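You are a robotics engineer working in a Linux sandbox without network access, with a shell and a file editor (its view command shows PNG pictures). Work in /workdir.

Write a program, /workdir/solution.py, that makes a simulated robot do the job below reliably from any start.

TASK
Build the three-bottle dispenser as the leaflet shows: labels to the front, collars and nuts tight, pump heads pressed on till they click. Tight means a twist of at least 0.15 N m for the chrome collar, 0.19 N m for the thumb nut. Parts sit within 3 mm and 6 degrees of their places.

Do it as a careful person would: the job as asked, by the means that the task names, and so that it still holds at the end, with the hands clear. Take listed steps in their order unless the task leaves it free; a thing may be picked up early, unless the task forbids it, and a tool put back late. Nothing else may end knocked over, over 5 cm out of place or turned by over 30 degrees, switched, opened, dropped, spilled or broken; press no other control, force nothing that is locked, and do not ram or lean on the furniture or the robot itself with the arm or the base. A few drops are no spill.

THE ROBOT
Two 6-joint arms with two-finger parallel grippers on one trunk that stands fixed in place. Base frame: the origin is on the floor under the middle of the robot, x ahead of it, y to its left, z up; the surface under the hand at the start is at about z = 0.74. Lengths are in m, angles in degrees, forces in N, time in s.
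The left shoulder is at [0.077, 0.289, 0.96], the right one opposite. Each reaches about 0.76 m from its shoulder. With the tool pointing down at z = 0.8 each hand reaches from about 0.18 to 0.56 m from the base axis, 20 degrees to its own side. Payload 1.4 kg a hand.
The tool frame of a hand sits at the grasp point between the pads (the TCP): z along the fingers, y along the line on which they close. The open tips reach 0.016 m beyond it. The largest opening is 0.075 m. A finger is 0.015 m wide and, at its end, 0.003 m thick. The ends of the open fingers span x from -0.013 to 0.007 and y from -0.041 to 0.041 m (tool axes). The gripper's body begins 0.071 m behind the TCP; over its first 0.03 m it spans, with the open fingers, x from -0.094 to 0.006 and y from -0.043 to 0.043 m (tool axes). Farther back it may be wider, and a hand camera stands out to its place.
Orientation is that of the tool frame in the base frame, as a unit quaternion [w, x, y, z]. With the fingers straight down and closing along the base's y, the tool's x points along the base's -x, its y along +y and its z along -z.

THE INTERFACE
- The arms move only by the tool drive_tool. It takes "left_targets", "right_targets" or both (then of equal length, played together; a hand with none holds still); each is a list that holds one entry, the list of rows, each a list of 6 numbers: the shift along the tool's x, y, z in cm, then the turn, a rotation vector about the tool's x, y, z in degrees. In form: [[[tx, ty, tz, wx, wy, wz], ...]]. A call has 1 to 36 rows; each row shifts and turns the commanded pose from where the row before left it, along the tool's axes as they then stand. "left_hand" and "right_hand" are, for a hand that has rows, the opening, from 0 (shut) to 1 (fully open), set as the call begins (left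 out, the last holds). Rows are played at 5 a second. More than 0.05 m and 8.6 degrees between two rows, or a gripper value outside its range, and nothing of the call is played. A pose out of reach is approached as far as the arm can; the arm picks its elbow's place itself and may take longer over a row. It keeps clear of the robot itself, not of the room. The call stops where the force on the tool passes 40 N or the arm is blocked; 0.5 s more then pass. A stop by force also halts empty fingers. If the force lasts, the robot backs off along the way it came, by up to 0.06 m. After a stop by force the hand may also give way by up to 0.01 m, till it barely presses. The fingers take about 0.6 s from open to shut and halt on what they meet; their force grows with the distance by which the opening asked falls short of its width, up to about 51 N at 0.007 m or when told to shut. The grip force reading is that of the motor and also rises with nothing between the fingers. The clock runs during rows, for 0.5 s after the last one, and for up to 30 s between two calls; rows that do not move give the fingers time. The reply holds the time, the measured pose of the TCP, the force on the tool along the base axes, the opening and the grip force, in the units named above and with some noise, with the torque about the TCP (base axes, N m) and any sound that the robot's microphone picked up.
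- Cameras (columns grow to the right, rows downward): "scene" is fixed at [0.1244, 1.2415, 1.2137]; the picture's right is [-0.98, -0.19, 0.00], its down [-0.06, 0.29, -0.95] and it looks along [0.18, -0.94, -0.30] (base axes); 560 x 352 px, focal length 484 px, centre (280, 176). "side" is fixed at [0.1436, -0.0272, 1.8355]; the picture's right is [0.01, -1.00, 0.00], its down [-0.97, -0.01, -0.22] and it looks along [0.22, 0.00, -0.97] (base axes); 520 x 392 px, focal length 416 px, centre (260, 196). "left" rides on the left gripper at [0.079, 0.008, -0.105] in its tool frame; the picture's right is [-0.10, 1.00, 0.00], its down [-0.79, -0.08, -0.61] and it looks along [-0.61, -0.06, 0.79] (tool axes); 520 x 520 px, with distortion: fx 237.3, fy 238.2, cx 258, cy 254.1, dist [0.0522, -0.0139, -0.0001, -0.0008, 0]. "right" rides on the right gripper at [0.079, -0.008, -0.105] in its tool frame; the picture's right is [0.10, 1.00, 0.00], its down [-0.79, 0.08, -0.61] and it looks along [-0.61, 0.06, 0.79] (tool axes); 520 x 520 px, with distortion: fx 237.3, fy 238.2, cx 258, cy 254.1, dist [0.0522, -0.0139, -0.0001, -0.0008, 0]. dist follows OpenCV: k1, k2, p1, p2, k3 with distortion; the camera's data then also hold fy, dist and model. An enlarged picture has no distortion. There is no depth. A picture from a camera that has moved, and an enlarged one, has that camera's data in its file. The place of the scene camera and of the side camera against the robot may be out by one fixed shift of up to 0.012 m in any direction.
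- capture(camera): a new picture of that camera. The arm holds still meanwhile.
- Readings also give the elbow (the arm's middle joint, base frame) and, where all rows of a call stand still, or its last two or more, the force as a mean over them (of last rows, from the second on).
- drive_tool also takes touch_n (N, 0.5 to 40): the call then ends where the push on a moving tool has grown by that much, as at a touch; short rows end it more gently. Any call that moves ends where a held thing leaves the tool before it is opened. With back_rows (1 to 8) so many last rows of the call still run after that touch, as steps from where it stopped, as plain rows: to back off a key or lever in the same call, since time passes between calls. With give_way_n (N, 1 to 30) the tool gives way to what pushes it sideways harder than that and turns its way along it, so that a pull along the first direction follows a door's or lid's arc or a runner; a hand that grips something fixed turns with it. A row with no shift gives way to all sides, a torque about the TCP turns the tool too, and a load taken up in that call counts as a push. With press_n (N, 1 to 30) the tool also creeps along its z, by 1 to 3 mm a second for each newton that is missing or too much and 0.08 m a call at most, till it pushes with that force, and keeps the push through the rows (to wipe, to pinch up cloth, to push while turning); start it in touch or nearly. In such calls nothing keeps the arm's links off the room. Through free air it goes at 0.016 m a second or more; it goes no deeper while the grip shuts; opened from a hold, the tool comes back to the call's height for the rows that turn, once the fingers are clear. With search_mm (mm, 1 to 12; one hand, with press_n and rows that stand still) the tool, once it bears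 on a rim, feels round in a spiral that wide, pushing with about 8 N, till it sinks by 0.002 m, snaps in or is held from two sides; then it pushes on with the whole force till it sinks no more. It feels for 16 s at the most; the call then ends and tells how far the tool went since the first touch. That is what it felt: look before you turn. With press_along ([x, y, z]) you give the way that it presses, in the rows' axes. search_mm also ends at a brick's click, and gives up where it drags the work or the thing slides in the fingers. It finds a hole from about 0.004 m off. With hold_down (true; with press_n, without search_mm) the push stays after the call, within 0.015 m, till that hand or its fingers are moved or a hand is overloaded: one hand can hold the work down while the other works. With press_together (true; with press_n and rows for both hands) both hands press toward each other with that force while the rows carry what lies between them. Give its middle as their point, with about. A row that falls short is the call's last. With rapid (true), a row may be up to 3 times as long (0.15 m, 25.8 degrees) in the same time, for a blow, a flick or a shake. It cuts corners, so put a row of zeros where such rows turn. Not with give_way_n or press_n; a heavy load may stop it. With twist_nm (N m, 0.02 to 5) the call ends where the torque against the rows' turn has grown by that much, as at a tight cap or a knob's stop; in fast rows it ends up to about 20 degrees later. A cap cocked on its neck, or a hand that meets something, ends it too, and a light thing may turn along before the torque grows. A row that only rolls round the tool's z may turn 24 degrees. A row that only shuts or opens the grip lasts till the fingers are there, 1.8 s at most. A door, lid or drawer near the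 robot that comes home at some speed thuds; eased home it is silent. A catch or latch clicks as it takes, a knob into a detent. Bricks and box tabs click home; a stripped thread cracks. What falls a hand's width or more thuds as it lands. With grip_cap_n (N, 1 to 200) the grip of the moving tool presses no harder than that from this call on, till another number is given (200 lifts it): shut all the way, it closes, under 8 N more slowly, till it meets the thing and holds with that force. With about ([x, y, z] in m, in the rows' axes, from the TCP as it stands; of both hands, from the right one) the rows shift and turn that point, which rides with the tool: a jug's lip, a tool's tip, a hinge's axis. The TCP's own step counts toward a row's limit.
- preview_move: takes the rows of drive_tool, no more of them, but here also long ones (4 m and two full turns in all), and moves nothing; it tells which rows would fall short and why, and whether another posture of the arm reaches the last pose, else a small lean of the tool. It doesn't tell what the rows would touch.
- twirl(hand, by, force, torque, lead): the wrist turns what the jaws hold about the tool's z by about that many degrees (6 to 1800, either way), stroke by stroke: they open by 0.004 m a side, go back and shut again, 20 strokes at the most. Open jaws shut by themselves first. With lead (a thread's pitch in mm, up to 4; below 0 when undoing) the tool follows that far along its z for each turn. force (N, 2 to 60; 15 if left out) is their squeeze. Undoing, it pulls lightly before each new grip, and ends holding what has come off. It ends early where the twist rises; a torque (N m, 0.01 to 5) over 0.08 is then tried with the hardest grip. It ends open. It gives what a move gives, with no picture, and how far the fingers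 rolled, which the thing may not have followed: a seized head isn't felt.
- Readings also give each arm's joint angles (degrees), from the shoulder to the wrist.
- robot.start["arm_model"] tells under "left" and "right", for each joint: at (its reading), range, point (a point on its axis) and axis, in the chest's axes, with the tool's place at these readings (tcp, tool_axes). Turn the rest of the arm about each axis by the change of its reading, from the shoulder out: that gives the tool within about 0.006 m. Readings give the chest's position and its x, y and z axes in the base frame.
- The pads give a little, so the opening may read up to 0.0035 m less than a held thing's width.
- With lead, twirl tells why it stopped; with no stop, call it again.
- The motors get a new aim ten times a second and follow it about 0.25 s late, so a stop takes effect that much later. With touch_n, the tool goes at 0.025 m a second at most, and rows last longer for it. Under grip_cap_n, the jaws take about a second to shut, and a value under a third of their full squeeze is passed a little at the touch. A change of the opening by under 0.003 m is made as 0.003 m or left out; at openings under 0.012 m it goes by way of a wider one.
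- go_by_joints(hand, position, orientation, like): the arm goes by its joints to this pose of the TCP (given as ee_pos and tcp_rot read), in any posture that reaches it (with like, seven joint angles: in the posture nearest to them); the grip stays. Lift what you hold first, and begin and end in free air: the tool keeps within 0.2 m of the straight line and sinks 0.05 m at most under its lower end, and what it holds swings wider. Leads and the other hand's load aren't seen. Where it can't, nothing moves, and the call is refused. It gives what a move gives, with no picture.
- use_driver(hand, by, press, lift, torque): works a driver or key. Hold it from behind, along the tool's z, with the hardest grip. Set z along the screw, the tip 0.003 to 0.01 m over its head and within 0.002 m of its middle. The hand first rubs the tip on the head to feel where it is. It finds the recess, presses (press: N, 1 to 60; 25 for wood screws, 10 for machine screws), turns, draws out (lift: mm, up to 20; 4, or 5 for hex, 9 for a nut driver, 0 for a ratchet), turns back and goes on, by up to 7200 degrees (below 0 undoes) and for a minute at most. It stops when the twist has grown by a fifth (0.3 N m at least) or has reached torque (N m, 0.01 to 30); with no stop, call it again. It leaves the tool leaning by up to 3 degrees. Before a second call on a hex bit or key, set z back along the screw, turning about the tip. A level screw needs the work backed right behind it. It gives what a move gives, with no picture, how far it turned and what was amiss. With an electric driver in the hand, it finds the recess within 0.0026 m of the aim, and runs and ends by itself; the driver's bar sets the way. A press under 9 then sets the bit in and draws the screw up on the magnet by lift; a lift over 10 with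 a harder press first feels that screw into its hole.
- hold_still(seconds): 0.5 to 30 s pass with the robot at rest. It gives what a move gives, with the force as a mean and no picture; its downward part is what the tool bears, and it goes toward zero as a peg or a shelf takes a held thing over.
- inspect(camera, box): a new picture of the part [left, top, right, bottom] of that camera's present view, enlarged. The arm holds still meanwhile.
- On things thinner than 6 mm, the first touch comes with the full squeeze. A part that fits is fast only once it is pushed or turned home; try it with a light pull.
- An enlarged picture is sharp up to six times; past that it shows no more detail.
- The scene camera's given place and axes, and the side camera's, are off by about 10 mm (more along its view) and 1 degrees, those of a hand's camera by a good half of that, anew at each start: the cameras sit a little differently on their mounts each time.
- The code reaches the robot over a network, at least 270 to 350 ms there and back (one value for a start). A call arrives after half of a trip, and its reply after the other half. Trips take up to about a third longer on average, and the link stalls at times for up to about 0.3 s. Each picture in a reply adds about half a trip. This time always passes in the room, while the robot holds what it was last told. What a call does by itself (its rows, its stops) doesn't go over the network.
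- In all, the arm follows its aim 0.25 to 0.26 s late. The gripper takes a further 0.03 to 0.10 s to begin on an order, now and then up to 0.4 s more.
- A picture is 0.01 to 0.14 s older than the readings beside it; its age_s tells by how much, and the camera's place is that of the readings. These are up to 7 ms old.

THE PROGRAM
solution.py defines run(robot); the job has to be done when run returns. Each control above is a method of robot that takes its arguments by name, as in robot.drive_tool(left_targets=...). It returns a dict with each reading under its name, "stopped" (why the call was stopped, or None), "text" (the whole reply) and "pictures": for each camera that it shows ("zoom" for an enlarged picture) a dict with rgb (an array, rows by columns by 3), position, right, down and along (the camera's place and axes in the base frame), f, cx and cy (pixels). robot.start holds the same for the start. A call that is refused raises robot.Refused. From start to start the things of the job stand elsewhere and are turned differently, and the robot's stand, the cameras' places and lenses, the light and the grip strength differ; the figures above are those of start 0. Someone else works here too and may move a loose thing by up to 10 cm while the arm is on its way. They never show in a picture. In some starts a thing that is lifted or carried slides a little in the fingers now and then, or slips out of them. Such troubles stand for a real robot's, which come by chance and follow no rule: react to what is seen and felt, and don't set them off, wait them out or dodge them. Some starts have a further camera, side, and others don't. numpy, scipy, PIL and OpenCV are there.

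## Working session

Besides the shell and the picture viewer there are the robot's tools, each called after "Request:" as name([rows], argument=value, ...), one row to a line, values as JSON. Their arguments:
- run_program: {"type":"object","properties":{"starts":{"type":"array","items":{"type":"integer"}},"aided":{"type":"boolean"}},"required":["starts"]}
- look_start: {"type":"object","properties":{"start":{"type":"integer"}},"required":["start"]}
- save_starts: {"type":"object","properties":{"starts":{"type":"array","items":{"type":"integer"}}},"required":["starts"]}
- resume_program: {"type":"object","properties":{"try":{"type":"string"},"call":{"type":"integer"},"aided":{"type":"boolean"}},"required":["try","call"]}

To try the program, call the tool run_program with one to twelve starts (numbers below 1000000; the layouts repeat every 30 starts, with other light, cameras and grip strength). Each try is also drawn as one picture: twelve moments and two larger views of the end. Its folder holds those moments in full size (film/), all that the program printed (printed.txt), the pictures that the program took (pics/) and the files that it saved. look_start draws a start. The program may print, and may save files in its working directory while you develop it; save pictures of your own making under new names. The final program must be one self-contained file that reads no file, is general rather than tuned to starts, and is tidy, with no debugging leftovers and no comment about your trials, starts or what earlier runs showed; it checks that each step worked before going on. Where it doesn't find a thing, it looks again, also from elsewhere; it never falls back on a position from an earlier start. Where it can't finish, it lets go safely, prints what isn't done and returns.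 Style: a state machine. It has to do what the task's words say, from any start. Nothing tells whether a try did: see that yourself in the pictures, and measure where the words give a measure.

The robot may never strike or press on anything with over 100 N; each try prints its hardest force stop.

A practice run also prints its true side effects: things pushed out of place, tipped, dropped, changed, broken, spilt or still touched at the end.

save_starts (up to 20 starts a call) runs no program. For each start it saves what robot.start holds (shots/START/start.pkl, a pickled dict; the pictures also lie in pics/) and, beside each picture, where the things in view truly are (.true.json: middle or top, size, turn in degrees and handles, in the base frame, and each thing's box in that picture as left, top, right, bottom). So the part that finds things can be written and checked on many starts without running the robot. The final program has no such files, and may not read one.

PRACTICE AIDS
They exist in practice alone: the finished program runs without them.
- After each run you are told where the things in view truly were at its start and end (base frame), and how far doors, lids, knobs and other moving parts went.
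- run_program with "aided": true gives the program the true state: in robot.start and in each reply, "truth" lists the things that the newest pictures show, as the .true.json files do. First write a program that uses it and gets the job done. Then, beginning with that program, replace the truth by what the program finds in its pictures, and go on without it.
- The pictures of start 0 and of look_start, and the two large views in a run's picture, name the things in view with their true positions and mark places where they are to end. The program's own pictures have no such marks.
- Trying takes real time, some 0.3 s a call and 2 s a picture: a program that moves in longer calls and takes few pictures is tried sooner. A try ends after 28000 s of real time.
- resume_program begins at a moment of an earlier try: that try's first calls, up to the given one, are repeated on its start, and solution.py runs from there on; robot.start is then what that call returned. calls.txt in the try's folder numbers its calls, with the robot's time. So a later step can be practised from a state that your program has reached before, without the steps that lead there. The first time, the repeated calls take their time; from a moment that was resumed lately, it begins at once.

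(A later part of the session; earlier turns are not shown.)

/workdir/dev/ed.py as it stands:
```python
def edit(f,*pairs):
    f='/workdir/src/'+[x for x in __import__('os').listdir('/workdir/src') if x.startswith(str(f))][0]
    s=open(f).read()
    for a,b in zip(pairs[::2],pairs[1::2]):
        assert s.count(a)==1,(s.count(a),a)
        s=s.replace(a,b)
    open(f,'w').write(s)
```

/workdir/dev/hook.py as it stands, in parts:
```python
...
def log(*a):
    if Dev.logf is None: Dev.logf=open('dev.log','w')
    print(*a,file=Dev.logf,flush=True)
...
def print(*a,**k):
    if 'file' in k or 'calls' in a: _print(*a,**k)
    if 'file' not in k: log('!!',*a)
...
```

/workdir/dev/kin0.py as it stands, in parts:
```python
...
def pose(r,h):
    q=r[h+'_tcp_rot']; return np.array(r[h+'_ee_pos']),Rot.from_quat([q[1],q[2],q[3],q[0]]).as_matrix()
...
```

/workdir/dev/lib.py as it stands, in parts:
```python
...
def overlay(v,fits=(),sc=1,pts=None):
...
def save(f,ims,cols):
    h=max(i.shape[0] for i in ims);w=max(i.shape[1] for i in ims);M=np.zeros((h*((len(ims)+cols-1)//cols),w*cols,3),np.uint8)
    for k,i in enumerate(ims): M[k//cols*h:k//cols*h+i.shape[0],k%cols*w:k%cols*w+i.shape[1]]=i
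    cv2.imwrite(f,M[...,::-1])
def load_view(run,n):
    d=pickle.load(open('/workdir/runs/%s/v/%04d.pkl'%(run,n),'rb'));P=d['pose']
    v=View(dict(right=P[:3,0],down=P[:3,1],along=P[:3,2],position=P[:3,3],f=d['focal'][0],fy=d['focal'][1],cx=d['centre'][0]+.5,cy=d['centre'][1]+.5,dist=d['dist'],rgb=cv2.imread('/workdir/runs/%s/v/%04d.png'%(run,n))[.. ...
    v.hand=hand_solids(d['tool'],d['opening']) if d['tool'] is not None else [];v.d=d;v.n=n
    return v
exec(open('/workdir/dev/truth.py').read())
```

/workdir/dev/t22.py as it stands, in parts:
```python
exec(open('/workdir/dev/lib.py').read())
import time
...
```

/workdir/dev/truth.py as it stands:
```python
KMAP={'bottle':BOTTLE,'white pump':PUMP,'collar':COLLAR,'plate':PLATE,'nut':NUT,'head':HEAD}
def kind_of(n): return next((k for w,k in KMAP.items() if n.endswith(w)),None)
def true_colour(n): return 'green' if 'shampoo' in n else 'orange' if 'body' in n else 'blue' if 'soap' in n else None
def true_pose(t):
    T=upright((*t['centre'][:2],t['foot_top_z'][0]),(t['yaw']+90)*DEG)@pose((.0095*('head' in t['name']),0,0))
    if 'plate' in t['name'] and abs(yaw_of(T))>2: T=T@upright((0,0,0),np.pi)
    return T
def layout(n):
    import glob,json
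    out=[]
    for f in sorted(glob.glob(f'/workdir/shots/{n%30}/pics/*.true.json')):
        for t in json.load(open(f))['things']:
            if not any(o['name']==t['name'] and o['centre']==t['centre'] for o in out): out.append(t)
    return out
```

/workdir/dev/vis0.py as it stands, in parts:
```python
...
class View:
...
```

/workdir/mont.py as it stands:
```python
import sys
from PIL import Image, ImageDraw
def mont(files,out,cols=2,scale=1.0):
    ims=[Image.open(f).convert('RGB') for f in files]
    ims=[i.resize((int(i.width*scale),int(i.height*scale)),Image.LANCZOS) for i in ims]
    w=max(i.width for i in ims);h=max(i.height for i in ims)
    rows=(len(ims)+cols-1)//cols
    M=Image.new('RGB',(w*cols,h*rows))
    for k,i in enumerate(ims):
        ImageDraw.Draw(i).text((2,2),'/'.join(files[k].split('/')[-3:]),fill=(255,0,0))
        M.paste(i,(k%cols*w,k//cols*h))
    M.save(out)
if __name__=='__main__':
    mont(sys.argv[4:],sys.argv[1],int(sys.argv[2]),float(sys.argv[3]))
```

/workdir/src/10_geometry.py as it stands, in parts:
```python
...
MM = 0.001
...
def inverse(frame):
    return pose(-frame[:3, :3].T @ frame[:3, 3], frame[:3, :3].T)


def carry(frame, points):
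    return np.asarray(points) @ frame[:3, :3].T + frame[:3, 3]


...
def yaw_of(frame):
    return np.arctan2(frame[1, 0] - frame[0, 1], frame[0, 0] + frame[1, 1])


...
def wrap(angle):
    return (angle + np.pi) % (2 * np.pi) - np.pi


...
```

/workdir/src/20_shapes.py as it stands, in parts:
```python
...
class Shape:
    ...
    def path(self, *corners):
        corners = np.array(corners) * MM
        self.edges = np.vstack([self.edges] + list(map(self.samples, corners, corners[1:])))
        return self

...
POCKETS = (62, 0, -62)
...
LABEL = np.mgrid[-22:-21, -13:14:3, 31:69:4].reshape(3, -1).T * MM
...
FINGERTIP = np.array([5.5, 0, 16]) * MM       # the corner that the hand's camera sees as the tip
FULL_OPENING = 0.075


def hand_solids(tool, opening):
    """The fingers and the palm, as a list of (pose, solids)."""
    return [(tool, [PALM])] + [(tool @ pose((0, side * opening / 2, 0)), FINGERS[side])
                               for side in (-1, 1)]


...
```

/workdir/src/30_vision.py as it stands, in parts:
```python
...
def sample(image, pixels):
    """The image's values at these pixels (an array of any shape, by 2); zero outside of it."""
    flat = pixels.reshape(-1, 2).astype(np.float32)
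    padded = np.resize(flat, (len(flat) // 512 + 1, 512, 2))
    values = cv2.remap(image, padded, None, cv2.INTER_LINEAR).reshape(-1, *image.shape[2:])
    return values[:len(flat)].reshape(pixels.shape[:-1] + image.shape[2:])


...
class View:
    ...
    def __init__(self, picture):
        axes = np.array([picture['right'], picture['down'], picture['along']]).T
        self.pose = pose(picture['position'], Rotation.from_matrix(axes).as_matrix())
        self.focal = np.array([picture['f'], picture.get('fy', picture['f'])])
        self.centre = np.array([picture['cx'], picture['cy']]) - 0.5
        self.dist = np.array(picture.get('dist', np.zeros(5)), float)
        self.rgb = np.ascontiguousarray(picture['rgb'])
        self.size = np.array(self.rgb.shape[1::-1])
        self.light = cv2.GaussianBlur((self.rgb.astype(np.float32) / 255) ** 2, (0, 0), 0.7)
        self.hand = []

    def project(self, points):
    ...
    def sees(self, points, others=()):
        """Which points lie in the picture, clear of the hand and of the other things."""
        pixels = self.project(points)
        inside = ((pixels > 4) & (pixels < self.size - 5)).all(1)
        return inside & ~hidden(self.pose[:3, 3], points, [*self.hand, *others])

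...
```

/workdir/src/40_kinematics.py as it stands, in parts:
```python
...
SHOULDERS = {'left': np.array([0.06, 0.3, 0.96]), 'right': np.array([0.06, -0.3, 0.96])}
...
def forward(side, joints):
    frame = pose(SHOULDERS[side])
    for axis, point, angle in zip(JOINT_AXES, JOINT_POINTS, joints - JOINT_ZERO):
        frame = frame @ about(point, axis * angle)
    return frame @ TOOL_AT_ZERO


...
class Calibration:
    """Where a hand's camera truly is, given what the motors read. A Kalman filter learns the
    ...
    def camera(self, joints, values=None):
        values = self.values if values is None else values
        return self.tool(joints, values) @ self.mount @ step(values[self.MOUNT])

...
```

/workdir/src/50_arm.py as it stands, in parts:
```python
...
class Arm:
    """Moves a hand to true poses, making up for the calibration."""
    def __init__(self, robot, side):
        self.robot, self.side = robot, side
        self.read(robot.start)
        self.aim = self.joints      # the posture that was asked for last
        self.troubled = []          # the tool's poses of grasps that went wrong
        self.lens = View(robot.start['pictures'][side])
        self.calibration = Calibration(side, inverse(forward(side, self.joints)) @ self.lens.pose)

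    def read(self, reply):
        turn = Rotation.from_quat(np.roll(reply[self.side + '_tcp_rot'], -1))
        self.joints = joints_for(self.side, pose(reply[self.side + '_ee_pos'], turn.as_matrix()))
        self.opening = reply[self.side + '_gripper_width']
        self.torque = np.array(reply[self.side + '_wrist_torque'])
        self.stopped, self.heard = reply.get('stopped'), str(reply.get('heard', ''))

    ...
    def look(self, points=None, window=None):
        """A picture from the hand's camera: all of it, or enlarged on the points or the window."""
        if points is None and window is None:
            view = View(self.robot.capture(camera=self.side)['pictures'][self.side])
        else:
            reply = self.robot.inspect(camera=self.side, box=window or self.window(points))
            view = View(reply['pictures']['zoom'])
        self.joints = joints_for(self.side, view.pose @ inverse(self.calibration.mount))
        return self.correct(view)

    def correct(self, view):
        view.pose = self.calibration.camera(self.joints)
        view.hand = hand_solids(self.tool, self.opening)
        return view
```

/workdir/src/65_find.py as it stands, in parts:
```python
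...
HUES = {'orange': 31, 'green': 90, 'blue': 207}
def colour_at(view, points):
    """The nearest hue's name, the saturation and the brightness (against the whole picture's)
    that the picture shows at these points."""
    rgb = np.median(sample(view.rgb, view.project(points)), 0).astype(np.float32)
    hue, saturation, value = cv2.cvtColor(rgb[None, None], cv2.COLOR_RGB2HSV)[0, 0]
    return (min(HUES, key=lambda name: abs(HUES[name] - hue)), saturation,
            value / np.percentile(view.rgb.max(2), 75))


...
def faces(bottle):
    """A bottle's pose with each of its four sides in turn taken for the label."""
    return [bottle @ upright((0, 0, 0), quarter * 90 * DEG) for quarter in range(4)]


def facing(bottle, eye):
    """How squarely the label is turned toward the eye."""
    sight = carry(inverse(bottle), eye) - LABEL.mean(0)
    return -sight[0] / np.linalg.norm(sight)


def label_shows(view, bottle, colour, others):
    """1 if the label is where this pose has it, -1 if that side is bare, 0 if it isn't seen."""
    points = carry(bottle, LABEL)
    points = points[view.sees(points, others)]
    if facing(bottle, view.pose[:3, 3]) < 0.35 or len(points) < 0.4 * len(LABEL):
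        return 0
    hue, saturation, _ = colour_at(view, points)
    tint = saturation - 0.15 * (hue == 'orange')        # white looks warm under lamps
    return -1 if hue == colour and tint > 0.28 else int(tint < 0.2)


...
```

Request:
run_program(starts=[3,9,15,17], aided=true)

```text
start 3: the program ran to its end; ended at 3765 s after 1172 calls; force stops 0; side effects: none; picture: runs/027_start3/film.png
truly, at the start (base frame, m): square shampoo bottle middle [0.306, 0.316, 0.789], turned -56.0 degrees; white pump middle [0.55, -0.252, 0.795], turned -90.0 degrees; square body wash bottle middle [0.326, 0.492, 0.789], turned 81.0 degrees; white pump middle [0.55, -0.3, 0.795], turned -90.0 degrees; square hand soap bottle middle [0.336, 0.111, 0.789], turned -121.0 degrees; white pump middle [0.55, -0.348, 0.795], turned -90.0 degrees; locking plate middle [0.53, 0.3, 0.754], turned -90.0 degrees; chrome collar middle [0.497, -0.172, 0.747], turned -88.0 degrees; pump head middle [0.288, -0.22, 0.75], turned -110.0 degrees; chrome collar middle [0.429, -0.194, 0.747], turned -99.0 degrees; pump head middle [0.389, -0.284, 0.75], turned -90.0 degrees; chrome collar middle [0.378, -0.375, 0.747], turned -105.0 degrees; pump head middle [0.317, -0.302, 0.75], turned -48.0 degrees; thumb nut middle [0.298, -0.141, 0.747], turned -35.0 degrees; thumb nut middle [0.301, -0.383, 0.747], turned -41.0 degrees; dispenser stand middle [0.42, 0.0, 0.795], turned -90.0 degrees
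truly, at the end (base frame, m): square shampoo bottle middle [0.419, 0.063, 0.795], turned -90.0 degrees; white pump middle [0.529, -0.182, 0.749], turned 113.0 degrees; square body wash bottle middle [0.419, 0.001, 0.795], turned -90.0 degrees; white pump middle [0.497, -0.113, 0.749], turned -58.0 degrees; square hand soap bottle middle [0.336, 0.111, 0.789], turned -121.0 degrees; white pump middle [0.42, 0.064, 0.825], turned -90.0 degrees; locking plate middle [0.53, 0.3, 0.754], turned -90.0 degrees; chrome collar middle [0.495, -0.168, 0.747], turned -86.0 degrees; pump head middle [0.288, -0.22, 0.75], turned -110.0 degrees; chrome collar middle [0.429, -0.194, 0.747], turned -99.0 degrees; pump head middle [0.389, -0.284, 0.75], turned -90.0 degrees; chrome collar middle [0.378, -0.375, 0.747], turned -105.0 degrees; pump head middle [0.317, -0.302, 0.75], turned -48.0 degrees; thumb nut middle [0.298, -0.141, 0.747], turned -35.0 degrees; thumb nut middle [0.301, -0.383, 0.747], turned -41.0 degrees; dispenser stand middle [0.42, 0.0, 0.795], turned -90.0 degrees
calls 1172 time 3764.6 real 2878

start 9: the program ran to its end; ended at 891 s after 321 calls; force stops 0; side effects: none; picture: runs/027_start9/film.png
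truly, at the start (base frame, m): square shampoo bottle middle [0.24, 0.319, 0.789], turned 133.0 degrees; white pump middle [0.5, -0.152, 0.795], turned -90.0 degrees; square body wash bottle middle [0.28, 0.532, 0.789], turned 157.0 degrees; white pump middle [0.5, -0.2, 0.795], turned -90.0 degrees; square hand soap bottle middle [0.346, 0.297, 0.789], turned -80.0 degrees; white pump middle [0.5, -0.248, 0.795], turned -90.0 degrees; locking plate middle [0.48, 0.4, 0.754], turned -90.0 degrees; chrome collar middle [0.399, -0.125, 0.747], turned -81.0 degrees; pump head middle [0.321, -0.081, 0.75], turned -107.0 degrees; chrome collar middle [0.471, -0.085, 0.747], turned -114.0 degrees; pump head middle [0.315, -0.209, 0.75], turned 147.0 degrees; chrome collar middle [0.377, -0.238, 0.747], turned 32.0 degrees; pump head middle [0.273, -0.304, 0.75], turned -78.0 degrees; thumb nut middle [0.211, -0.029, 0.747], turned -105.0 degrees; thumb nut middle [0.229, -0.191, 0.747], turned -90.0 degrees; dispenser stand middle [0.37, 0.1, 0.795], turned -90.0 degrees
truly, at the end (base frame, m): square shampoo bottle middle [0.37, 0.162, 0.795], turned -90.0 degrees; white pump middle [0.371, 0.1, 0.825], turned -135.0 degrees; square body wash bottle middle [0.37, 0.1, 0.795], turned -89.0 degrees; white pump middle [0.37, 0.038, 0.825], turned 170.0 degrees; square hand soap bottle middle [0.37, 0.039, 0.795], turned -90.0 degrees; white pump middle [0.37, 0.161, 0.825], turned -125.0 degrees; locking plate middle [0.48, 0.4, 0.754], turned -90.0 degrees; chrome collar middle [0.399, -0.125, 0.747], turned -81.0 degrees; pump head middle [0.321, -0.081, 0.75], turned -107.0 degrees; chrome collar middle [0.471, -0.085, 0.747], turned -114.0 degrees; pump head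 middle [0.315, -0.209, 0.75], turned 147.0 degrees; chrome collar middle [0.377, -0.238, 0.747], turned 32.0 degrees; pump head middle [0.273, -0.304, 0.75], turned -78.0 degrees; thumb nut middle [0.211, -0.029, 0.747], turned -105.0 degrees; thumb nut middle [0.229, -0.191, 0.747], turned -90.0 degrees; dispenser stand middle [0.37, 0.1, 0.795], turned -90.0 degrees
calls 321 time 889.4 real 655

start 15: the program ran to its end; ended at 3152 s after 995 calls; force stops 0; side effects: none; picture: runs/027_start15/film.png
truly, at the start (base frame, m): square shampoo bottle middle [0.554, 0.22, 0.789], turned -61.0 degrees; white pump middle [0.65, -0.302, 0.795], turned -90.0 degrees; square body wash bottle middle [0.529, 0.325, 0.789], turned 165.0 degrees; white pump middle [0.65, -0.35, 0.795], turned -90.0 degrees; square hand soap bottle middle [0.387, 0.101, 0.789], turned -153.0 degrees; white pump middle [0.65, -0.398, 0.795], turned -90.0 degrees; locking plate middle [0.63, 0.25, 0.754], turned -90.0 degrees; chrome collar middle [0.544, -0.252, 0.747], turned 17.0 degrees; pump head middle [0.459, -0.226, 0.75], turned -147.0 degrees; chrome collar middle [0.484, -0.308, 0.747], turned -100.0 degrees; pump head middle [0.45, -0.357, 0.75], turned -97.0 degrees; chrome collar middle [0.563, -0.344, 0.747], turned -93.0 degrees; pump head middle [0.448, -0.464, 0.75], turned -37.0 degrees; thumb nut middle [0.384, -0.323, 0.747], turned -94.0 degrees; thumb nut middle [0.353, -0.273, 0.747], turned -99.0 degrees
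truly, at the end (base frame, m): square shampoo bottle middle [0.521, 0.012, 0.795], turned -90.0 degrees; white pump middle [0.52, -0.049, 0.825], turned -56.0 degrees; square body wash bottle middle [0.52, -0.05, 0.795], turned -90.0 degrees; white pump middle [0.554, -0.19, 0.749], turned -62.0 degrees; square hand soap bottle middle [0.387, 0.101, 0.789], turned -153.0 degrees; white pump middle [0.521, 0.012, 0.825], turned -50.0 degrees; locking plate middle [0.63, 0.25, 0.754], turned -90.0 degrees; chrome collar middle [0.544, -0.252, 0.747], turned 17.0 degrees; pump head middle [0.459, -0.226, 0.75], turned -147.0 degrees; chrome collar middle [0.484, -0.308, 0.747], turned -100.0 degrees; pump head middle [0.45, -0.357, 0.75], turned -97.0 degrees; chrome collar middle [0.563, -0.344, 0.747], turned -93.0 degrees; pump head middle [0.448, -0.464, 0.75], turned -37.0 degrees; thumb nut middle [0.384, -0.323, 0.747], turned -94.0 degrees; thumb nut middle [0.353, -0.273, 0.747], turned -99.0 degrees; dispenser stand middle [0.52, -0.05, 0.795], turned -90.0 degrees
calls 995 time 3150.8 real 2410

start 17: the program ran to its end; ended at 2123 s after 582 calls; force stops 0; side effects: none; picture: runs/027_start17/film.png
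truly, at the start (base frame, m): square shampoo bottle middle [0.277, 0.336, 0.789], turned -62.0 degrees; white pump middle [0.55, -0.202, 0.795], turned -90.0 degrees; square body wash bottle middle [0.33, 0.435, 0.789], turned -85.0 degrees; white pump middle [0.55, -0.25, 0.795], turned -90.0 degrees; square hand soap bottle middle [0.374, 0.258, 0.789], turned -90.0 degrees; white pump middle [0.55, -0.298, 0.795], turned -90.0 degrees; locking plate middle [0.531, 0.354, 0.754], turned -90.0 degrees; chrome collar middle [0.419, -0.183, 0.747], turned -97.0 degrees; pump head middle [0.321, -0.085, 0.75], turned -91.0 degrees; chrome collar middle [0.434, -0.129, 0.747], turned 29.0 degrees; pump head middle [0.344, -0.146, 0.75], turned -95.0 degrees; chrome collar middle [0.486, -0.202, 0.747], turned -74.0 degrees; pump head middle [0.369, -0.269, 0.75], turned -20.0 degrees; thumb nut middle [0.305, -0.202, 0.747], turned -119.0 degrees; thumb nut middle [0.316, -0.299, 0.747], turned -81.0 degrees; dispenser stand middle [0.42, 0.05, 0.795], turned -90.0 degrees
truly, at the end (base frame, m): square shampoo bottle middle [0.42, 0.112, 0.795], turned -90.0 degrees; white pump middle [0.421, 0.051, 0.825], turned -79.0 degrees; square body wash bottle middle [0.42, 0.05, 0.795], turned -90.0 degrees; white pump middle [0.42, -0.013, 0.825], turned -89.0 degrees; square hand soap bottle middle [0.421, -0.013, 0.795], turned -90.0 degrees; white pump middle [0.421, 0.113, 0.825], turned 119.0 degrees; locking plate middle [0.531, 0.354, 0.754], turned -90.0 degrees; chrome collar middle [0.419, -0.183, 0.747], turned -97.0 degrees; pump head middle [0.321, -0.085, 0.75], turned -91.0 degrees; chrome collar middle [0.434, -0.129, 0.747], turned 29.0 degrees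; pump head middle [0.344, -0.146, 0.75], turned -95.0 degrees; chrome collar middle [0.48, -0.204, 0.747], turned -76.0 degrees; pump head middle [0.369, -0.269, 0.75], turned -20.0 degrees; thumb nut middle [0.305, -0.202, 0.747], turned -119.0 degrees; thumb nut middle [0.316, -0.299, 0.747], turned -81.0 degrees; dispenser stand middle [0.42, 0.05, 0.795], turned -90.0 degrees
calls 582 time 2122.0 real 1926
```

```bash
cd /workdir; python3 dev/sum.py 027_start3 027_start9 027_start15 027_start17 | uniq -c | cut -c5-130
```

```text
  1 ## 027_start3
  1 @71 bottle 62 l 8 a++++ ip V -1.,,1.1,0.,,0.3,-0.1,0.
  1 @104 bottle 0 l 16 a+++ ipp V -0.9,1.5,-0.3,-0.,,0.2,-0.3
 25    !! read_label: the label of the blue bottle was not found
  1    !! GAVE UP bottle at -62 mm
  1 @992 pump 62 r 23
  1    !! DROP at [ 149. -181.   28.]
  1    !! bring: dropped
  1 @1008 pump 62 r 23 a++ ip V 0.6,1.1,-0.,-0.,,0.2,0.
  1 @1032 pump 0 r 23
  1    !! DROP at [  57. -131.   14.]
  1    !! bring: dropped
  9    !! choose: there is no way to bring the pump at 0 mm
  1    !! GAVE UP pump at 0 mm
  1 ## 027_start9
  1 @78 bottle 62 l 0 a+++ ip V -0.1,-1.,-0.3,-0.,,0.5,0.1
  1 @107 bottle 0 l 0 a ip V -0.3,0.6,-0.5,0.6,-0.5,0.4
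  1 @128 bottle -62 l 8 a+ ip V -0.7,0.4,-0.4,0.1,-0.,-0.5
  1 @148 pump 62 r 30
  1    !! DROP at [  67. -296.   13.]
  1    !! bring: dropped
  1 @175 pump 62 r 62 a++++ ip V -1.,,0.6,0.4,0.,-0.1,0.
  1 @202 pump 0 r 23
  1    !! DROP at [ 103. -101.   14.]
  1    !! bring: dropped
  1 @227 pump 0 l -54 a++++ ip V 1.7,-0.2,0.6,-0.1,0.,,0.
  1 @253 pump -62 r 23
  1    !! DROP at [ 48. -76.  81.]
  1    !! bring: dropped
  1 @293 pump -62 l 48 a+(bo?.58)+++ ip V 0.8,-0.3,0.2,-0.,-0.,,0.
  1 ## 027_start15
  1 @75 bottle 62 l 30 a++++ ip V 0.3,-0.7,-0.4,-0.2,-0.2,-0.3
 15    !! read_label: the label of the orange bottle was not found
  1 @577 bottle 0 l 16 STOP a+ ip V -0.5,0.7,0.1,-0.2,-0.4,-0.4
  1 @594 bottle 0 r 23 a+ ip V -0.6,-0.3,-0.4,0.,-0.2,-0.4
 10    !! read_label: the label of the blue bottle was not found
  1    !! GAVE UP bottle at -62 mm
  1 @891 pump 62 r 36
  1    !! DROP at [ 118. -180.   17.]
  1    !! bring: dropped
  1 @907 pump 62 r 36 a+++ ip V 1.1,0.7,0.8,0.1,0.2,0.
  1 @932 pump 0 r 36
  1    !! DROP at [  62. -125.   13.]
  1    !! bring: dropped
  1    !! choose: there is no way to bring the pump at 0 mm
  1 @972 pump 0 r 36 a++ ip V 1.3,1.1,0.3,0.1,-0.1,0.
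  1 ## 027_start17
  1 @73 bottle 62 l 8 a+++ ip V -1.1,1.2,0.,,0.2,-0.1,0.2
  1 @100 bottle 0 l 16 a+ ip V 0.,,0.1,-0.2,-0.2,-0.1,-0.2
  1 @121 bottle -62 l 16 a++ ip V 0.5,-0.8,-0.2,-0.5,-0.1,-0.2
  1 @143 pump 62 r 30
  1    !! DROP at [  39. -291.   12.]
  1    !! bring: dropped
  2    !! choose: there is no way to bring the pump at 62 mm
  1 @413 pump 62 r 62 a+ ipp V 1.2,-1.,,0.9,0.2,0.1,0.
  1 @435 pump 0 r 23
  1    !! DROP at [  95. -104.    9.]
  1    !! bring: dropped
  1 @460 pump 0 r 120 STOP a++ ip(pu?.47)(pu?.41)(pu?.39)(pu?.41)
  1 @489 pump 0 r 48 a++ ip V 0.9,1.2,1.3,0.2,-0.1,0. 0.8,0.4,0.2,-0.,-0.1,0.
  1 @516 pump -62 r 23
  1    !! DROP at [ 47. -74.  79.]
  1    !! bring: dropped
  1 @556 pump -62 l 56 a+++ ip V 0.9,-0.4,0.3,-0.1,0.1,0.
```

```bash
cd /workdir && grep -n "== read_label" runs/027_start3/dev.log | head -3; awk '/== read_label/{c++} c==1' runs/027_start3/dev.log | cut -c1-170 | head -24; awk '/== read_label/{c++} c==1' runs/027_start15/dev.log | grep " v" | cut -c1-170 | head -8
```

```text
68:== read_label @69 179s real120 bottle 62
109:== read_label @97 234s real169 bottle 0
157:== read_label @132 321s real240 bottle -62
== read_label @69 179s real120 bottle 62
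 #70 189s l n20 [204.6 -90.8 -37.7] open=1 F [-0.3  0.2  0.5] T [-0.02, -0.03, -0.01] w74.9 f0   
  v71 bottle q0.79 n128 sh1.00 d [-2.2 -1.   3.9  0.   0.   2.1] at [-116.   317.    -0.4] tilt0.0 yaw-55.8 vs truth [  8.7 -18.5  -0.4] yaw -90 (tilt 0)
== choose @71 189s real127 bottle 62
== approach @71 189s real129 bottle 62 left pitch/roll [8. 0.] az-45 seat cost0.3
 #72 197s l n23 [-15.7 101.5  47. ] open=0.504 F [-0.  -0.3  0.7] T [0.03, 0.04, 0.01] w38.0 f0   
  v73 bottle q0.75 n177 sh1.00 d [ 0.  -0.  -0.3  0.   0.   0. ] at [-115.9  317.    -0.6] tilt0.0 yaw34.2 vs truth [  8.7 -18.5  -0.6] yaw 0 (tilt 0)
== grip @73 197s real132 bottle 62
 #74 201s l n11 [ 2.9  1.6 24.5]  F [-0.4  0.   0.3] T [0.0, 0.02, 0.02] w38.0 f0   
  v75 bottle q0.82 n181 sh0.97 d [ 0.1 -0.9 -0.5  0.   0.   0. ] at [-115.9  316.2   -1.2] tilt0.0 yaw34.2 vs truth [  8.8 -19.3  -1.2] yaw 0 (tilt 0)
 #76 204s l n5 [0. 0. 0.] grip=200 open=0 F [ 0.8 -0.2  3.8] T [0.14, 0.02, 0.01] w22.8 f52   
== lift @76 204s real136 bottle 62
 #77 205s l n5 [ -3.3   0.5 -19.8]  F [ 0.3  0.1 -2.6] T [0.0, -0.01, 0.03] w22.8 f52   
  v78 bottle q0.87 n177 sh0.89 d [-0.2 -0.2  0.6 -0.2 -0.2 -0.3] at [-113.5  317.3   17. ] tilt0.6 yaw33.9 vs truth [ 10.2 -19.2   0. ] yaw -0 (tilt 0)
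== bring @78 205s real138 bottle 62
 #79 211s l n22 [-241.8 -189.    32.8]  F [ 0.7 -0.7 -1. ] T [0.01, -0.01, 0.03] w22.8 f52   
== align @79 211s real143 bottle 62
  v80 STAND q0.73 n323 sh0.95 d [-0.6  0.4  0.2 -0.   0.1  0. ] at [-0.6  0.4  0.2] tilt0.1 yaw0.1 
  v81 bottle q0.81 n166 sh0.89 d [-0.3  0.2  0.4 -0.  -0.1 -0.1] at [ 0.2 62.9 31.5] tilt0.6 yaw0.3 vs truth [ 11.  -19.5  -0.5] yaw 0 (tilt 0)
 #82 214s l n4 [-0.7  0.2  1.2]  F [-2.   1.3 -1.6] T [0.02, 0.01, 0.02] w22.8 f52   
  v83 STAND q0.70 n309 sh0.95 d [-0.7  0.5 -0.2  0.   0.1  0. ] at [-0.7  0.5 -0.2] tilt0.1 yaw0.1 
  v84 bottle q0.81 n165 sh0.89 d [-0.   0.   0.1 -0.   0.   0. ] at [ 1.5 61.4 32. ] tilt0.6 yaw-0.3 vs truth [ 11.3 -20.1  -0. ] yaw -0 (tilt 0)
 #85 218s l n4 [ 0.8 -0.1  1. ]  F [-2.5  1.7 -1.9] T [0.01, -0.04, -0.01] w22.8 f52   
  v86 STAND q0.70 n314 sh0.96 d [-0.4  0.5 -0.4  0.   0.1  0.1] at [-0.4  0.5 -0.4] tilt0.1 yaw0.1 
  v71 bottle q0.65 n105 sh1.00 d [ 0.6  0.6  1.6  0.   0.  -0.4] at [ 34.1 271.9  -2. ] tilt0.0 yaw-153.2 vs truth [  1.3 -13.4  -2. ] yaw 178 (tilt 0)
  v73 bottle q0.83 n135 sh1.00 d [-1.9  0.8  0.3  0.   0.   0.4] at [ 32.1 272.6  -1.6] tilt0.0 yaw-152.7 vs truth [ -0.6 -12.7  -1.6] yaw 178 (tilt 0)
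  v75 bottle q0.80 n128 sh1.00 d [-0.3 -2.3 -0.1  0.   0.   2.5] at [ 32.  270.3  -1.8] tilt0.0 yaw-150.2 vs truth [ -0.9 -15.   -1.8] yaw -179 (tilt 0)
  v77 bottle q0.85 n193 sh1.00 d [-0.3  1.8 -0.2  0.   0.  -2.8] at [ 31.6 272.1  -2. ] tilt0.0 yaw26.9 vs truth [ -1.2 -13.2  -2. ] yaw -2 (tilt 0)
  v79 bottle q0.77 n172 sh0.98 d [-0.2 -0.2  0.6  0.   0.  -0.2] at [ 31.4 271.9  -1.4] tilt0.0 yaw26.7 vs truth [ -1.4 -13.4  -1.4] yaw -2 (tilt 0)
  v83 bottle q0.86 n178 sh0.91 d [-0.8 -0.2  0.1  0.2 -0.4  0.2] at [ 28.9 272.7  11. ] tilt0.1 yaw26.9 vs truth [ -1.8 -12.4   1. ] yaw -2 (tilt 1)
  v85 STAND q0.71 n306 sh0.92 d [-0.5  1.  -1.   0.1  0.1 -0. ] at [-0.6  1.  -1. ] tilt0.1 yaw-2.6 
  v86 bottle q0.88 n183 sh0.91 d [ 0.4 -0.2 -0.4  0.   0.4 -0.1] at [-6.6 65.2 28.9] tilt0.9 yaw-2.6 vs truth [ -9.6 -13.2  -0.1] yaw -3 (tilt 1)
```

```bash
cd /workdir && awk '/== read_label/{c++} c==3' runs/027_start3/dev.log | grep " v" | cut -c1-170 | head -14; awk '/== read_label/{c++} c==2' runs/027_start15/dev.log | grep " v" | cut -c1-170 | head -4; grep -n "== read_label.*-62" runs/027_start15/dev.log | head -1; python3 mont.py pics/m.png 8 0.36 runs/027_start3/v/01{34,36,38,40,42,44,46,48}.png $(ls runs/027_start15/v/01[0-2]*.png | tail -n +4 | head -8) $(ls runs/027_start15/v/06[1-4]*.png | tail -n +5 | head -8)
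```

```text
  v134 bottle q0.81 n132 sh1.00 d [-0.1 -0.8  2.   0.   0.  -1.1] at [-85.  110.3   0.1] tilt0.0 yaw-121.1 vs truth [  9.8 -20.1   0.1] yaw -90 (tilt 0)
  v136 bottle q0.77 n124 sh1.00 d [ 1.6 -0.9 -1.1  0.   0.  -0. ] at [-83.4 109.4  -1. ] tilt0.0 yaw58.9 vs truth [ 11.4 -21.   -1. ] yaw 90 (tilt 0)
  v138 bottle q0.76 n123 sh1.00 d [-1.   0.1 -0.7  0.   0.  -0.2] at [-84.3 109.5  -1.7] tilt0.0 yaw58.7 vs truth [ 10.4 -20.9  -1.7] yaw 90 (tilt 0)
  v140 bottle q0.77 n125 sh1.00 d [0.2 0.1 0.3 0.  0.  0.1] at [-84.1 109.6  -1.4] tilt0.0 yaw58.9 vs truth [ 10.7 -20.8  -1.4] yaw 90 (tilt 0)
  v142 bottle q0.81 n133 sh1.00 d [-0.3  0.6 -0.1  0.   0.   0.2] at [-84.4 110.2  -1.5] tilt0.0 yaw59.1 vs truth [ 10.4 -20.2  -1.5] yaw 90 (tilt 0)
  v144 bottle q0.72 n138 sh1.00 d [-0.2 -0.2 -0.   0.   0.  -0.7] at [-84.5 110.1  -1.6] tilt0.0 yaw58.4 vs truth [ 10.2 -20.4  -1.6] yaw 89 (tilt 0)
  v146 bottle q0.84 n139 sh1.00 d [-1.6  0.7  0.6  0.   0.   1. ] at [-86.1 110.8  -0.9] tilt0.0 yaw59.4 vs truth [  8.6 -19.7  -0.9] yaw 90 (tilt 0)
  v148 bottle q0.77 n151 sh1.00 d [ 1.7 -0.8 -0.1  0.   0.  -1. ] at [-84.4 109.9  -1.1] tilt0.0 yaw58.4 vs truth [ 10.4 -20.5  -1.1] yaw 89 (tilt 0)
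  v150 bottle q0.76 n158 sh1.00 d [-0.   0.1  0.1  0.   0.   0. ] at [-84.4 110.   -1. ] tilt0.0 yaw58.4 vs truth [ 10.3 -20.5  -1. ] yaw 89 (tilt 0)
  v152 bottle q0.81 n133 sh1.00 d [-1.6  0.9  0.1  0.   0.   0.8] at [-86.  110.9  -0.9] tilt0.0 yaw59.2 vs truth [  8.8 -19.6  -0.9] yaw 90 (tilt 0)
  v157 STAND q0.74 n251 sh0.75 d [-1.1 -0.4 -0.6 -0.1  0.1  0.1] at [-1.1 -0.4 -0.6] tilt0.1 yaw0.1 
  v160 found [('bottle', 'blue', 127, [346.0, 92.0], 0), ('bottle', 'blue', 127, [346.0, 92.0], 0)]
  v162 found [('bottle', 'blue', 113, [347.0, 92.0], 0), ('bottle', 'blue', 73, [328.0, 103.0], 91), ('bottle', 'blue', 113, [347.0, 92.0], 0)]
  v167 found [('bottle', 'blue', 109, [346.0, 92.0], 0), ('bottle', 'blue', 79, [357.0, 111.0], 90), ('bottle', 'blue', 116, [346.0, 92.0], 0)]
  v104 bottle q0.85 n134 sh1.00 d [ 0.6 -1.8 -1.2  0.   0.  -3.2] at [  6.1 375.7  -2.9] tilt0.0 yaw69.8 vs truth [  3.  -13.6  -2.9] yaw 175 (tilt 0)
  v106 bottle q0.87 n143 sh1.00 d [0.1 1.6 1.5 0.  0.  3. ] at [  6.2 377.3  -1.4] tilt0.0 yaw-107.3 vs truth [  3.2 -11.9  -1.4] yaw -2 (tilt 0)
  v108 bottle q0.82 n135 sh1.00 d [-0.5 -1.6  0.2  0.   0.  -0.6] at [  5.7 375.7  -1.3] tilt0.0 yaw72.2 vs truth [  2.6 -13.5  -1.3] yaw 177 (tilt 0)
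  v110 bottle q0.74 n121 sh1.00 d [0.3 0.9 1.3 0.  0.  0.2] at [  6.  376.6   0. ] tilt0.0 yaw72.3 vs truth [  2.9 -12.7   0. ] yaw 177 (tilt 0)
1069:== read_label @614 1892s real1377 bottle -62
```

View /workdir/pics/m.png

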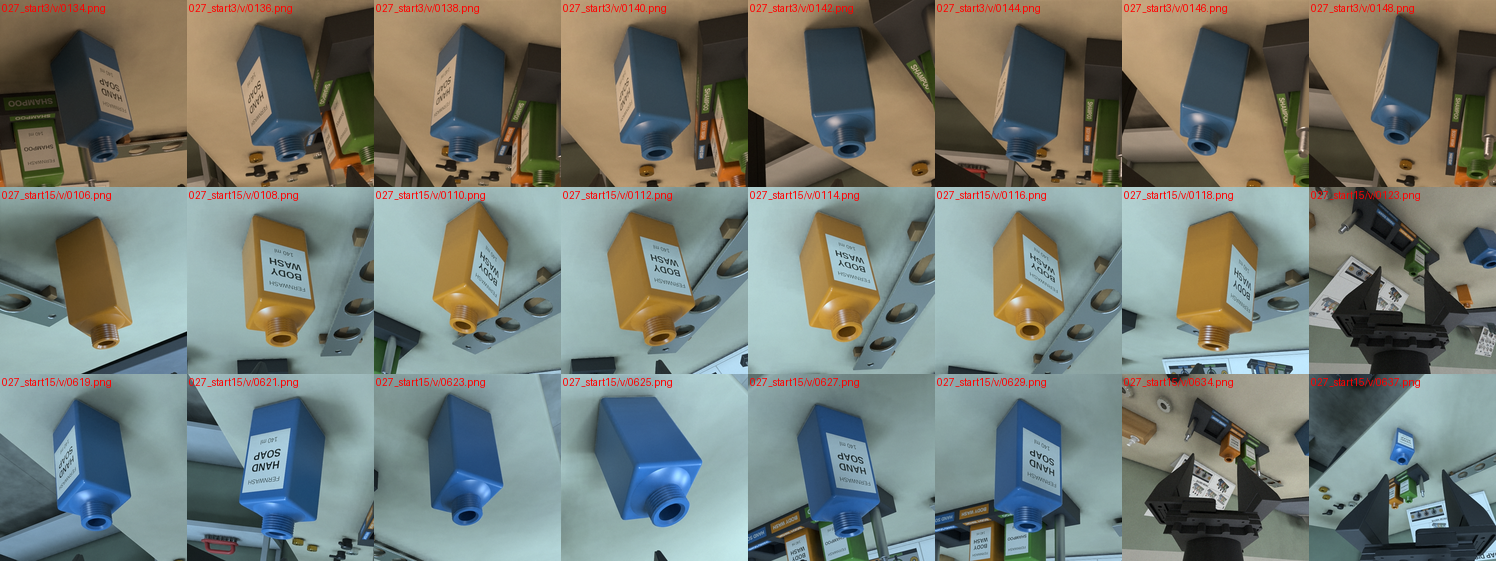

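```bash
cd /workdir && cat > dev/t41.py <<'E'
exec(open('/workdir/dev/t22.py').read().split("if __name__")[0])
import os
def chroma(c): return c/c.mean()
def grey(v):
    h=v.size[1];p=v.rgb[int(.72*h):int(.86*h),int(.3*h):int(.7*h)].reshape(-1,3);return p.mean(0)
BARE=np.vstack([np.mgrid[-22:-21,-15:16:3,z0:z1:3].reshape(3,-1).T for z0,z1 in((8,24),(75,76))])*MM
for run in sorted(os.path.basename(p) for p in glob.glob('/workdir/runs/02[2357]_start*')):
    st=pickle.load(open('/workdir/runs/%s/s/start.pkl'%run,'rb'));g=grey(View(st['left']))
    lab=[];pos=[];neg=[]
    for f in sorted(glob.glob('/workdir/runs/%s/v/*.pkl'%run))[:130]:
        d=pickle.load(open(f,'rb'));F=[x for x in d['fits'] if x['shape']=='bottle' and x['quality']>.6]
        if not F or d['state'] not in('read_label','verify'): continue
        T=F[-1]['pose'];tr=[t for t in d['truth'] if 'bottle' in t['name'] and np.linalg.norm(np.array(t['centre'][:2])-T[:2,3])<.035]
        if not tr: continue
        v=load_view(run,int(f[-8:-4]));P=true_pose(tr[0])
        for face in faces(T):
            if facing(face,v.pose[:3,3])<.35: continue
            a,b=[carry(face,p) for p in(LABEL,BARE[BARE[:,2]>(.019 if d['state']=='verify' else 0)])];a=a[v.sees(a)];b=b[v.sees(b)]
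            if len(a)<30 or len(b)<5: continue
            a,b=[np.median(sample(v.rgb,v.project(p)),0)+5. for p in(a,b)];s=np.ptp(np.log(a/b))
            if abs(wrap(yaw_of(face)-yaw_of(P)))<.5: pos.append(s);lab.append(chroma(a))
            else: neg.append(s)
    print(run,'grip',chroma(g),round(g.mean()),'label',np.median(lab,0) if lab else '','pos',np.round([min(pos),max(pos)],2) if pos else '',len(pos),'neg',round(max(neg),2) if neg else '',len(neg))
E
python3 dev/t41.py
```

```text
022_start10 grip [1.   1.03 0.97] 45 label [1.05 1.04 0.91] pos [0.49 1.44] 3 neg 0.45 5
022_start11 grip [1.02 1.02 0.96] 45 label [1.07 1.04 0.9 ] pos [0.62 1.93] 6 neg 0.13 3
022_start12 grip [1.04 1.   0.96] 52 label [1.08 1.01 0.9 ] pos [0.57 1.71] 3 neg 1.72 9
022_start13 grip [1.04 1.01 0.95] 58 label [1.07 1.03 0.9 ] pos [0.56 1.22] 3 neg 0.13 4
022_start6 grip [1.07 1.02 0.91] 57 label [1.08 1.03 0.89] pos [0.1  1.18] 2 neg 0.16 7
022_start7 grip [1.06 1.01 0.93] 65 label [1.09 1.03 0.88] pos [0.33 0.63] 2 neg 0.77 8
022_start8 grip [1.02 1.01 0.97] 59 label [1.05 1.03 0.92] pos [0.55 0.65] 2 neg 0.21 7
022_start9 grip [1.11 1.01 0.88] 79 label [1.13 1.02 0.85] pos [0.62 0.62] 1 neg 0.31 8
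023_start12 grip [1.04 1.   0.96] 52 label [1.07 1.01 0.91] pos [0.53 1.69] 3 neg 2.02 9
023_start14 grip [1.01 1.01 0.98] 67 label [1.05 1.03 0.92] pos [0.5  0.98] 4 neg 0.14 4
023_start6 grip [1.07 1.02 0.91] 57 label [1.08 1.03 0.89] pos [0.12 1.19] 2 neg 1.77 8
023_start8 grip [1.02 1.01 0.97] 59 label [1.07 1.03 0.9 ] pos [0.54 0.72] 2 neg 1.63 8
025_start1 grip [1.02 1.02 0.96] 53 label [1.05 1.03 0.92] pos [0.66 1.99] 6 neg 0.11 5
025_start16 grip [1.03 1.01 0.95] 67 label [1.04 1.01 0.95] pos [0.68 0.68] 1 neg 1.43 3
025_start2 grip [1.11 1.01 0.88] 53 label [1.13 1.02 0.84] pos [0.55 1.28] 6 neg 0.11 5
025_start6 grip [1.07 1.02 0.91] 57 label [1.09 1.03 0.89] pos [0.13 1.25] 2 neg 1.74 8
027_start15 grip [0.81 1.03 1.15] 51 label [0.87 1.04 1.09] pos [0.57 1.34] 46 neg 0.12 35
027_start17 grip [1.08 1.02 0.91] 67 label [1.1  1.03 0.88] pos [0.57 1.12] 3 neg 0.1 3
027_start3 grip [1.17 1.   0.84] 55 label [1.17 1.01 0.82] pos [0.48 1.21] 10 neg 1.23 47
027_start9 grip [1.11 1.01 0.88] 79 label [1.11 1.01 0.87] pos [0.64 0.98] 2 neg 0.11 8
```

```bash
cd /workdir && python3 - <<'E'
exec(open('/workdir/dev/ed.py').read())
edit(30,"""        self.hand = []
""","""        self.hand = []                  # the solids of the hand that carries the camera
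        self.cast = np.ones(3)          # how grey comes out
""")
edit(50,"""        self.calibration = Calibration(side, inverse(forward(side, self.joints)) @ self.lens.pose)
""","""        self.calibration = Calibration(side, inverse(forward(side, self.joints)) @ self.lens.pose)
        grey = sample(self.lens.rgb, self.lens.project(carry(self.tool, GREY_PATCH))).mean(0) + 1
        self.lens.cast = grey / grey.mean()
""","""        return self.correct(view)

    def correct(self, view):
        view.pose = self.calibration.camera(self.joints)
        view.hand = hand_solids(self.tool, self.opening)
""","""        view.pose, view.cast = self.calibration.camera(self.joints), self.lens.cast
        view.hand = hand_solids(self.tool, self.opening)
""")
edit(20,"""FULL_OPENING = 0.075
""","""GREY_PATCH = np.mgrid[-40:0:2, -24:25:2, -60:-59].reshape(3, -1).T * MM      # on the palm
FULL_OPENING = 0.075
""")
edit(65,"""    rgb = np.median(sample(view.rgb, view.project(points)), 0).astype(np.float32)
""","""    rgb = np.float32(np.median(sample(view.rgb, view.project(points)), 0) / view.cast)
""","np.percentile(view.rgb.max(2), 75))","np.percentile((view.rgb[::4, ::4] / view.cast).max(2), 75))",
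"""    tint = saturation - 0.15 * (hue == 'orange')        # white looks warm under lamps
    return -1 if hue == colour and tint > 0.28 else int(tint < 0.2)""","""    return -1 if hue == colour and saturation > 0.3 else int(saturation < 0.23)""")
s=open('dev/lib.py').read()
s=s.replace("    return v\n","""    if d['tool'] is not None:
        side='left' if (inverse(d['tool'])@P)[0,0]<0 else 'right';L=View(pickle.load(open('/workdir/runs/%s/s/start.pkl'%run,'rb'))[side]);L.pose=inverse(d['tool'])@P
        g=sample(L.rgb,L.project(GREY_PATCH)).mean(0)+1;v.cast=g/g.mean();v.side=side
    return v
""")
open('dev/lib.py','w').write(s)
E
cat > dev/t41.py <<'E'
exec(open('/workdir/dev/t22.py').read().split("if __name__")[0])
import os,collections
class R: pass
ims=[]
for n in (0,3,15,7):
    r=R();r.start=pickle.load(open('/workdir/shots/%d/start.pkl'%n,'rb'))
    for s in SHOULDERS:
        a=Arm(r,s);ims.append(overlay(a.lens,pts=carry(a.tool,GREY_PATCH[::3]))[260:,130:390]);print(n,s,a.lens.cast,end=' ')
save('/workdir/pics/m.png',ims,8);print()
S=collections.defaultdict(list)
for run in sorted(os.path.basename(p) for p in glob.glob('/workdir/runs/02[257]_start*')):
    for f in sorted(glob.glob('/workdir/runs/%s/v/*.pkl'%run))[:90]:
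        d=pickle.load(open(f,'rb'));F=[x for x in d['fits'] if x['shape']=='bottle' and x['quality']>.6]
        if not F or d['state'] not in('read_label',): continue
        T=F[-1]['pose'];tr=[t for t in d['truth'] if 'bottle' in t['name'] and np.linalg.norm(np.array(t['centre'][:2])-T[:2,3])<.035]
        if not tr: continue
        v=load_view(run,int(f[-8:-4]));P=true_pose(tr[0]);others=[(X,(globals()[n] if n.isupper() else globals()[n.upper()].shape).solids) for X,n in F[-1]['others'] if n]
        for face in faces(T):
            if facing(face,v.pose[:3,3])<.35: continue
            a=carry(face,LABEL);a=a[v.sees(a,others)]
            if len(a)<.4*len(LABEL): continue
            h,s,val=colour_at(v,a);c=true_colour(tr[0]['name'])
            S['label' if abs(wrap(yaw_of(face)-yaw_of(P)))<.5 else c+('' if h==c else '->'+h)].append(s)
for k,x in S.items(): print(k,len(x),np.percentile(x,[0,5,50,95,100]))
E
python3 dev/t41.py
```

```text
0 left [1.01 1.02 0.97] 0 right [1.06 1.06 0.87] 3 left [1.17 1.   0.83] 3 right [1.09 1.04 0.87] 15 left [0.86 1.05 1.09] 15 right [1.01 1.02 0.97] 7 left [1.08 1.02 0.9 ] 7 right [1.07 1.04 0.9 ] 
label 61 [0.01 0.01 0.03 0.13 0.16]
green 27 [0.39 0.4  0.5  0.58 0.58]
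orange 49 [0.58 0.68 0.73 0.78 0.8 ]
blue 32 [0.33 0.36 0.53 0.59 0.59]
```

View /workdir/pics/m.png

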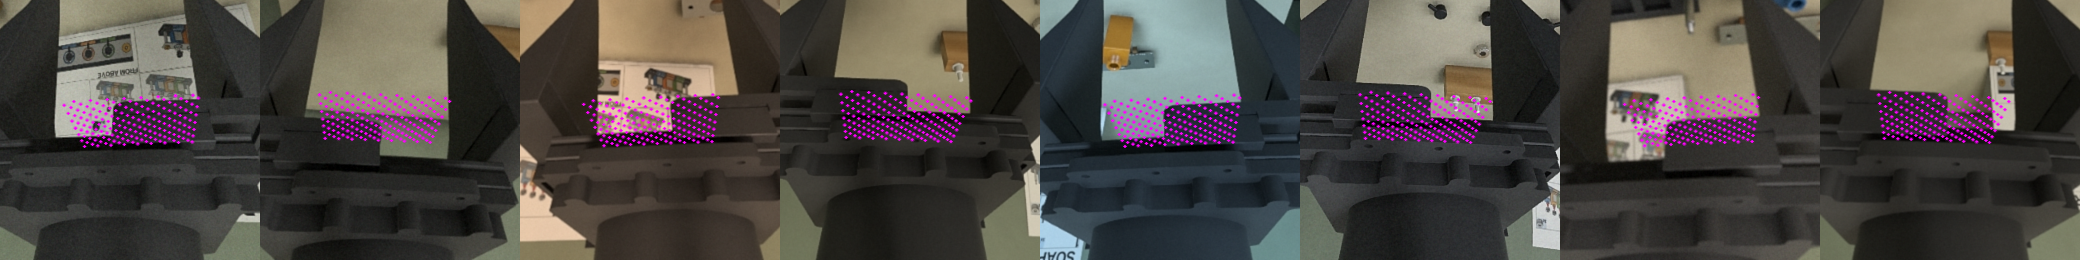

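```bash
cd /workdir && python3 - <<'E'
exec(open('/workdir/dev/ed.py').read())
edit(20,"np.mgrid[-40:0:2, -24:25:2, -60:-59]","np.mgrid[-20:-19, -24:25:2, -105:-85:2]")
E
cat >> dev/t41.py <<'E'
S=collections.defaultdict(list)
tags = [np.mgrid[-33:-28:2, y - 21:y + 22:2, 24:25].reshape(3, -1).T * MM for y in POCKETS]
def hsv(v,p):
    rgb=np.float32(np.median(sample(v.rgb,v.project(p)),0)/v.cast);return (cv2.cvtColor(rgb[None,None],cv2.COLOR_RGB2HSV)[0,0,0],*colour_at(v,p)[1:])
for run in sorted(os.path.basename(p) for p in glob.glob('/workdir/runs/02[257]_start*')):
    for f in sorted(glob.glob('/workdir/runs/%s/v/*.pkl'%run))[:330]:
        d=pickle.load(open(f,'rb'))
        if d['state'] not in('approach','calibrate'): continue
        for x in d['fits']:
            if x['quality']<.65: continue
            v=load_view(run,int(f[-8:-4]))
            if x['shape']=='STAND':
                for i,t in enumerate(tags):
                    if v.sees(carry(x['pose'],t)).all(): S['tag%d'%i].append(hsv(v,carry(x['pose'],t)))
            else:
                h=hsv(v,carry(x['pose'],globals()[x['shape'].upper()].skin));S[x['shape']+(min(HUES,key=lambda n:abs(HUES[n]-h[0])) if x['shape']=='bottle' else '')].append(h)
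for k,x in S.items(): print(k,len(x),*np.percentile(x,[0,50,100],axis=0).T)
E
python3 dev/t41.py
```

```text
0 left [1.   1.02 0.98] 0 right [1.02 1.02 0.96] 3 left [1.16 1.   0.84] 3 right [1.06 1.04 0.91] 15 left [0.8  1.03 1.18] 15 right [0.97 1.02 1.02] 7 left [1.04 1.   0.95] 7 right [1.05 1.02 0.93] 
label 61 [0.04 0.05 0.13 0.16 0.2 ]
green 27 [0.41 0.43 0.51 0.6  0.6 ]
orange 49 [0.61 0.69 0.74 0.79 0.81]
blue 32 [0.31 0.34 0.52 0.57 0.58]
tag0 207 [ 57.61  96.44 206.87] [0.15 0.25 0.58] [0.72 1.01 1.2 ]
tag1 220 [24.31 30.46 39.58] [0.31 0.49 0.55] [0.86 1.24 1.49]
tag2 193 [ 33.94 212.69 359.91] [0.03 0.35 0.4 ] [0.64 1.08 1.32]
bottlegreen 16 [91.67 93.93 97.3 ] [0.52 0.58 0.61] [0.57 0.72 0.78]
bottleorange 17 [27.39 28.92 31.08] [0.77 0.81 0.84] [0.57 0.87 1.06]
bottleblue 15 [210.63 212.2  213.5 ] [0.58 0.6  0.64] [0.7  0.82 0.88]
pump 47 [ 13.79  43.29 354.26] [0.   0.11 0.17] [0.59 0.78 1.27]
collar 34 [  9.32  45.4  242.59] [0.02 0.13 0.52] [0.43 0.91 1.12]
plate 35 [ 26.17  39.39 239.42] [0.01 0.17 0.24] [0.46 0.54 0.73]
nut 17 [38.75 40.24 41.49] [0.71 0.76 0.78] [0.49 0.68 0.91]
head 21 [ 11.22  53.48 278.37] [0.01 0.07 0.17] [0.14 0.22 0.3 ]
```

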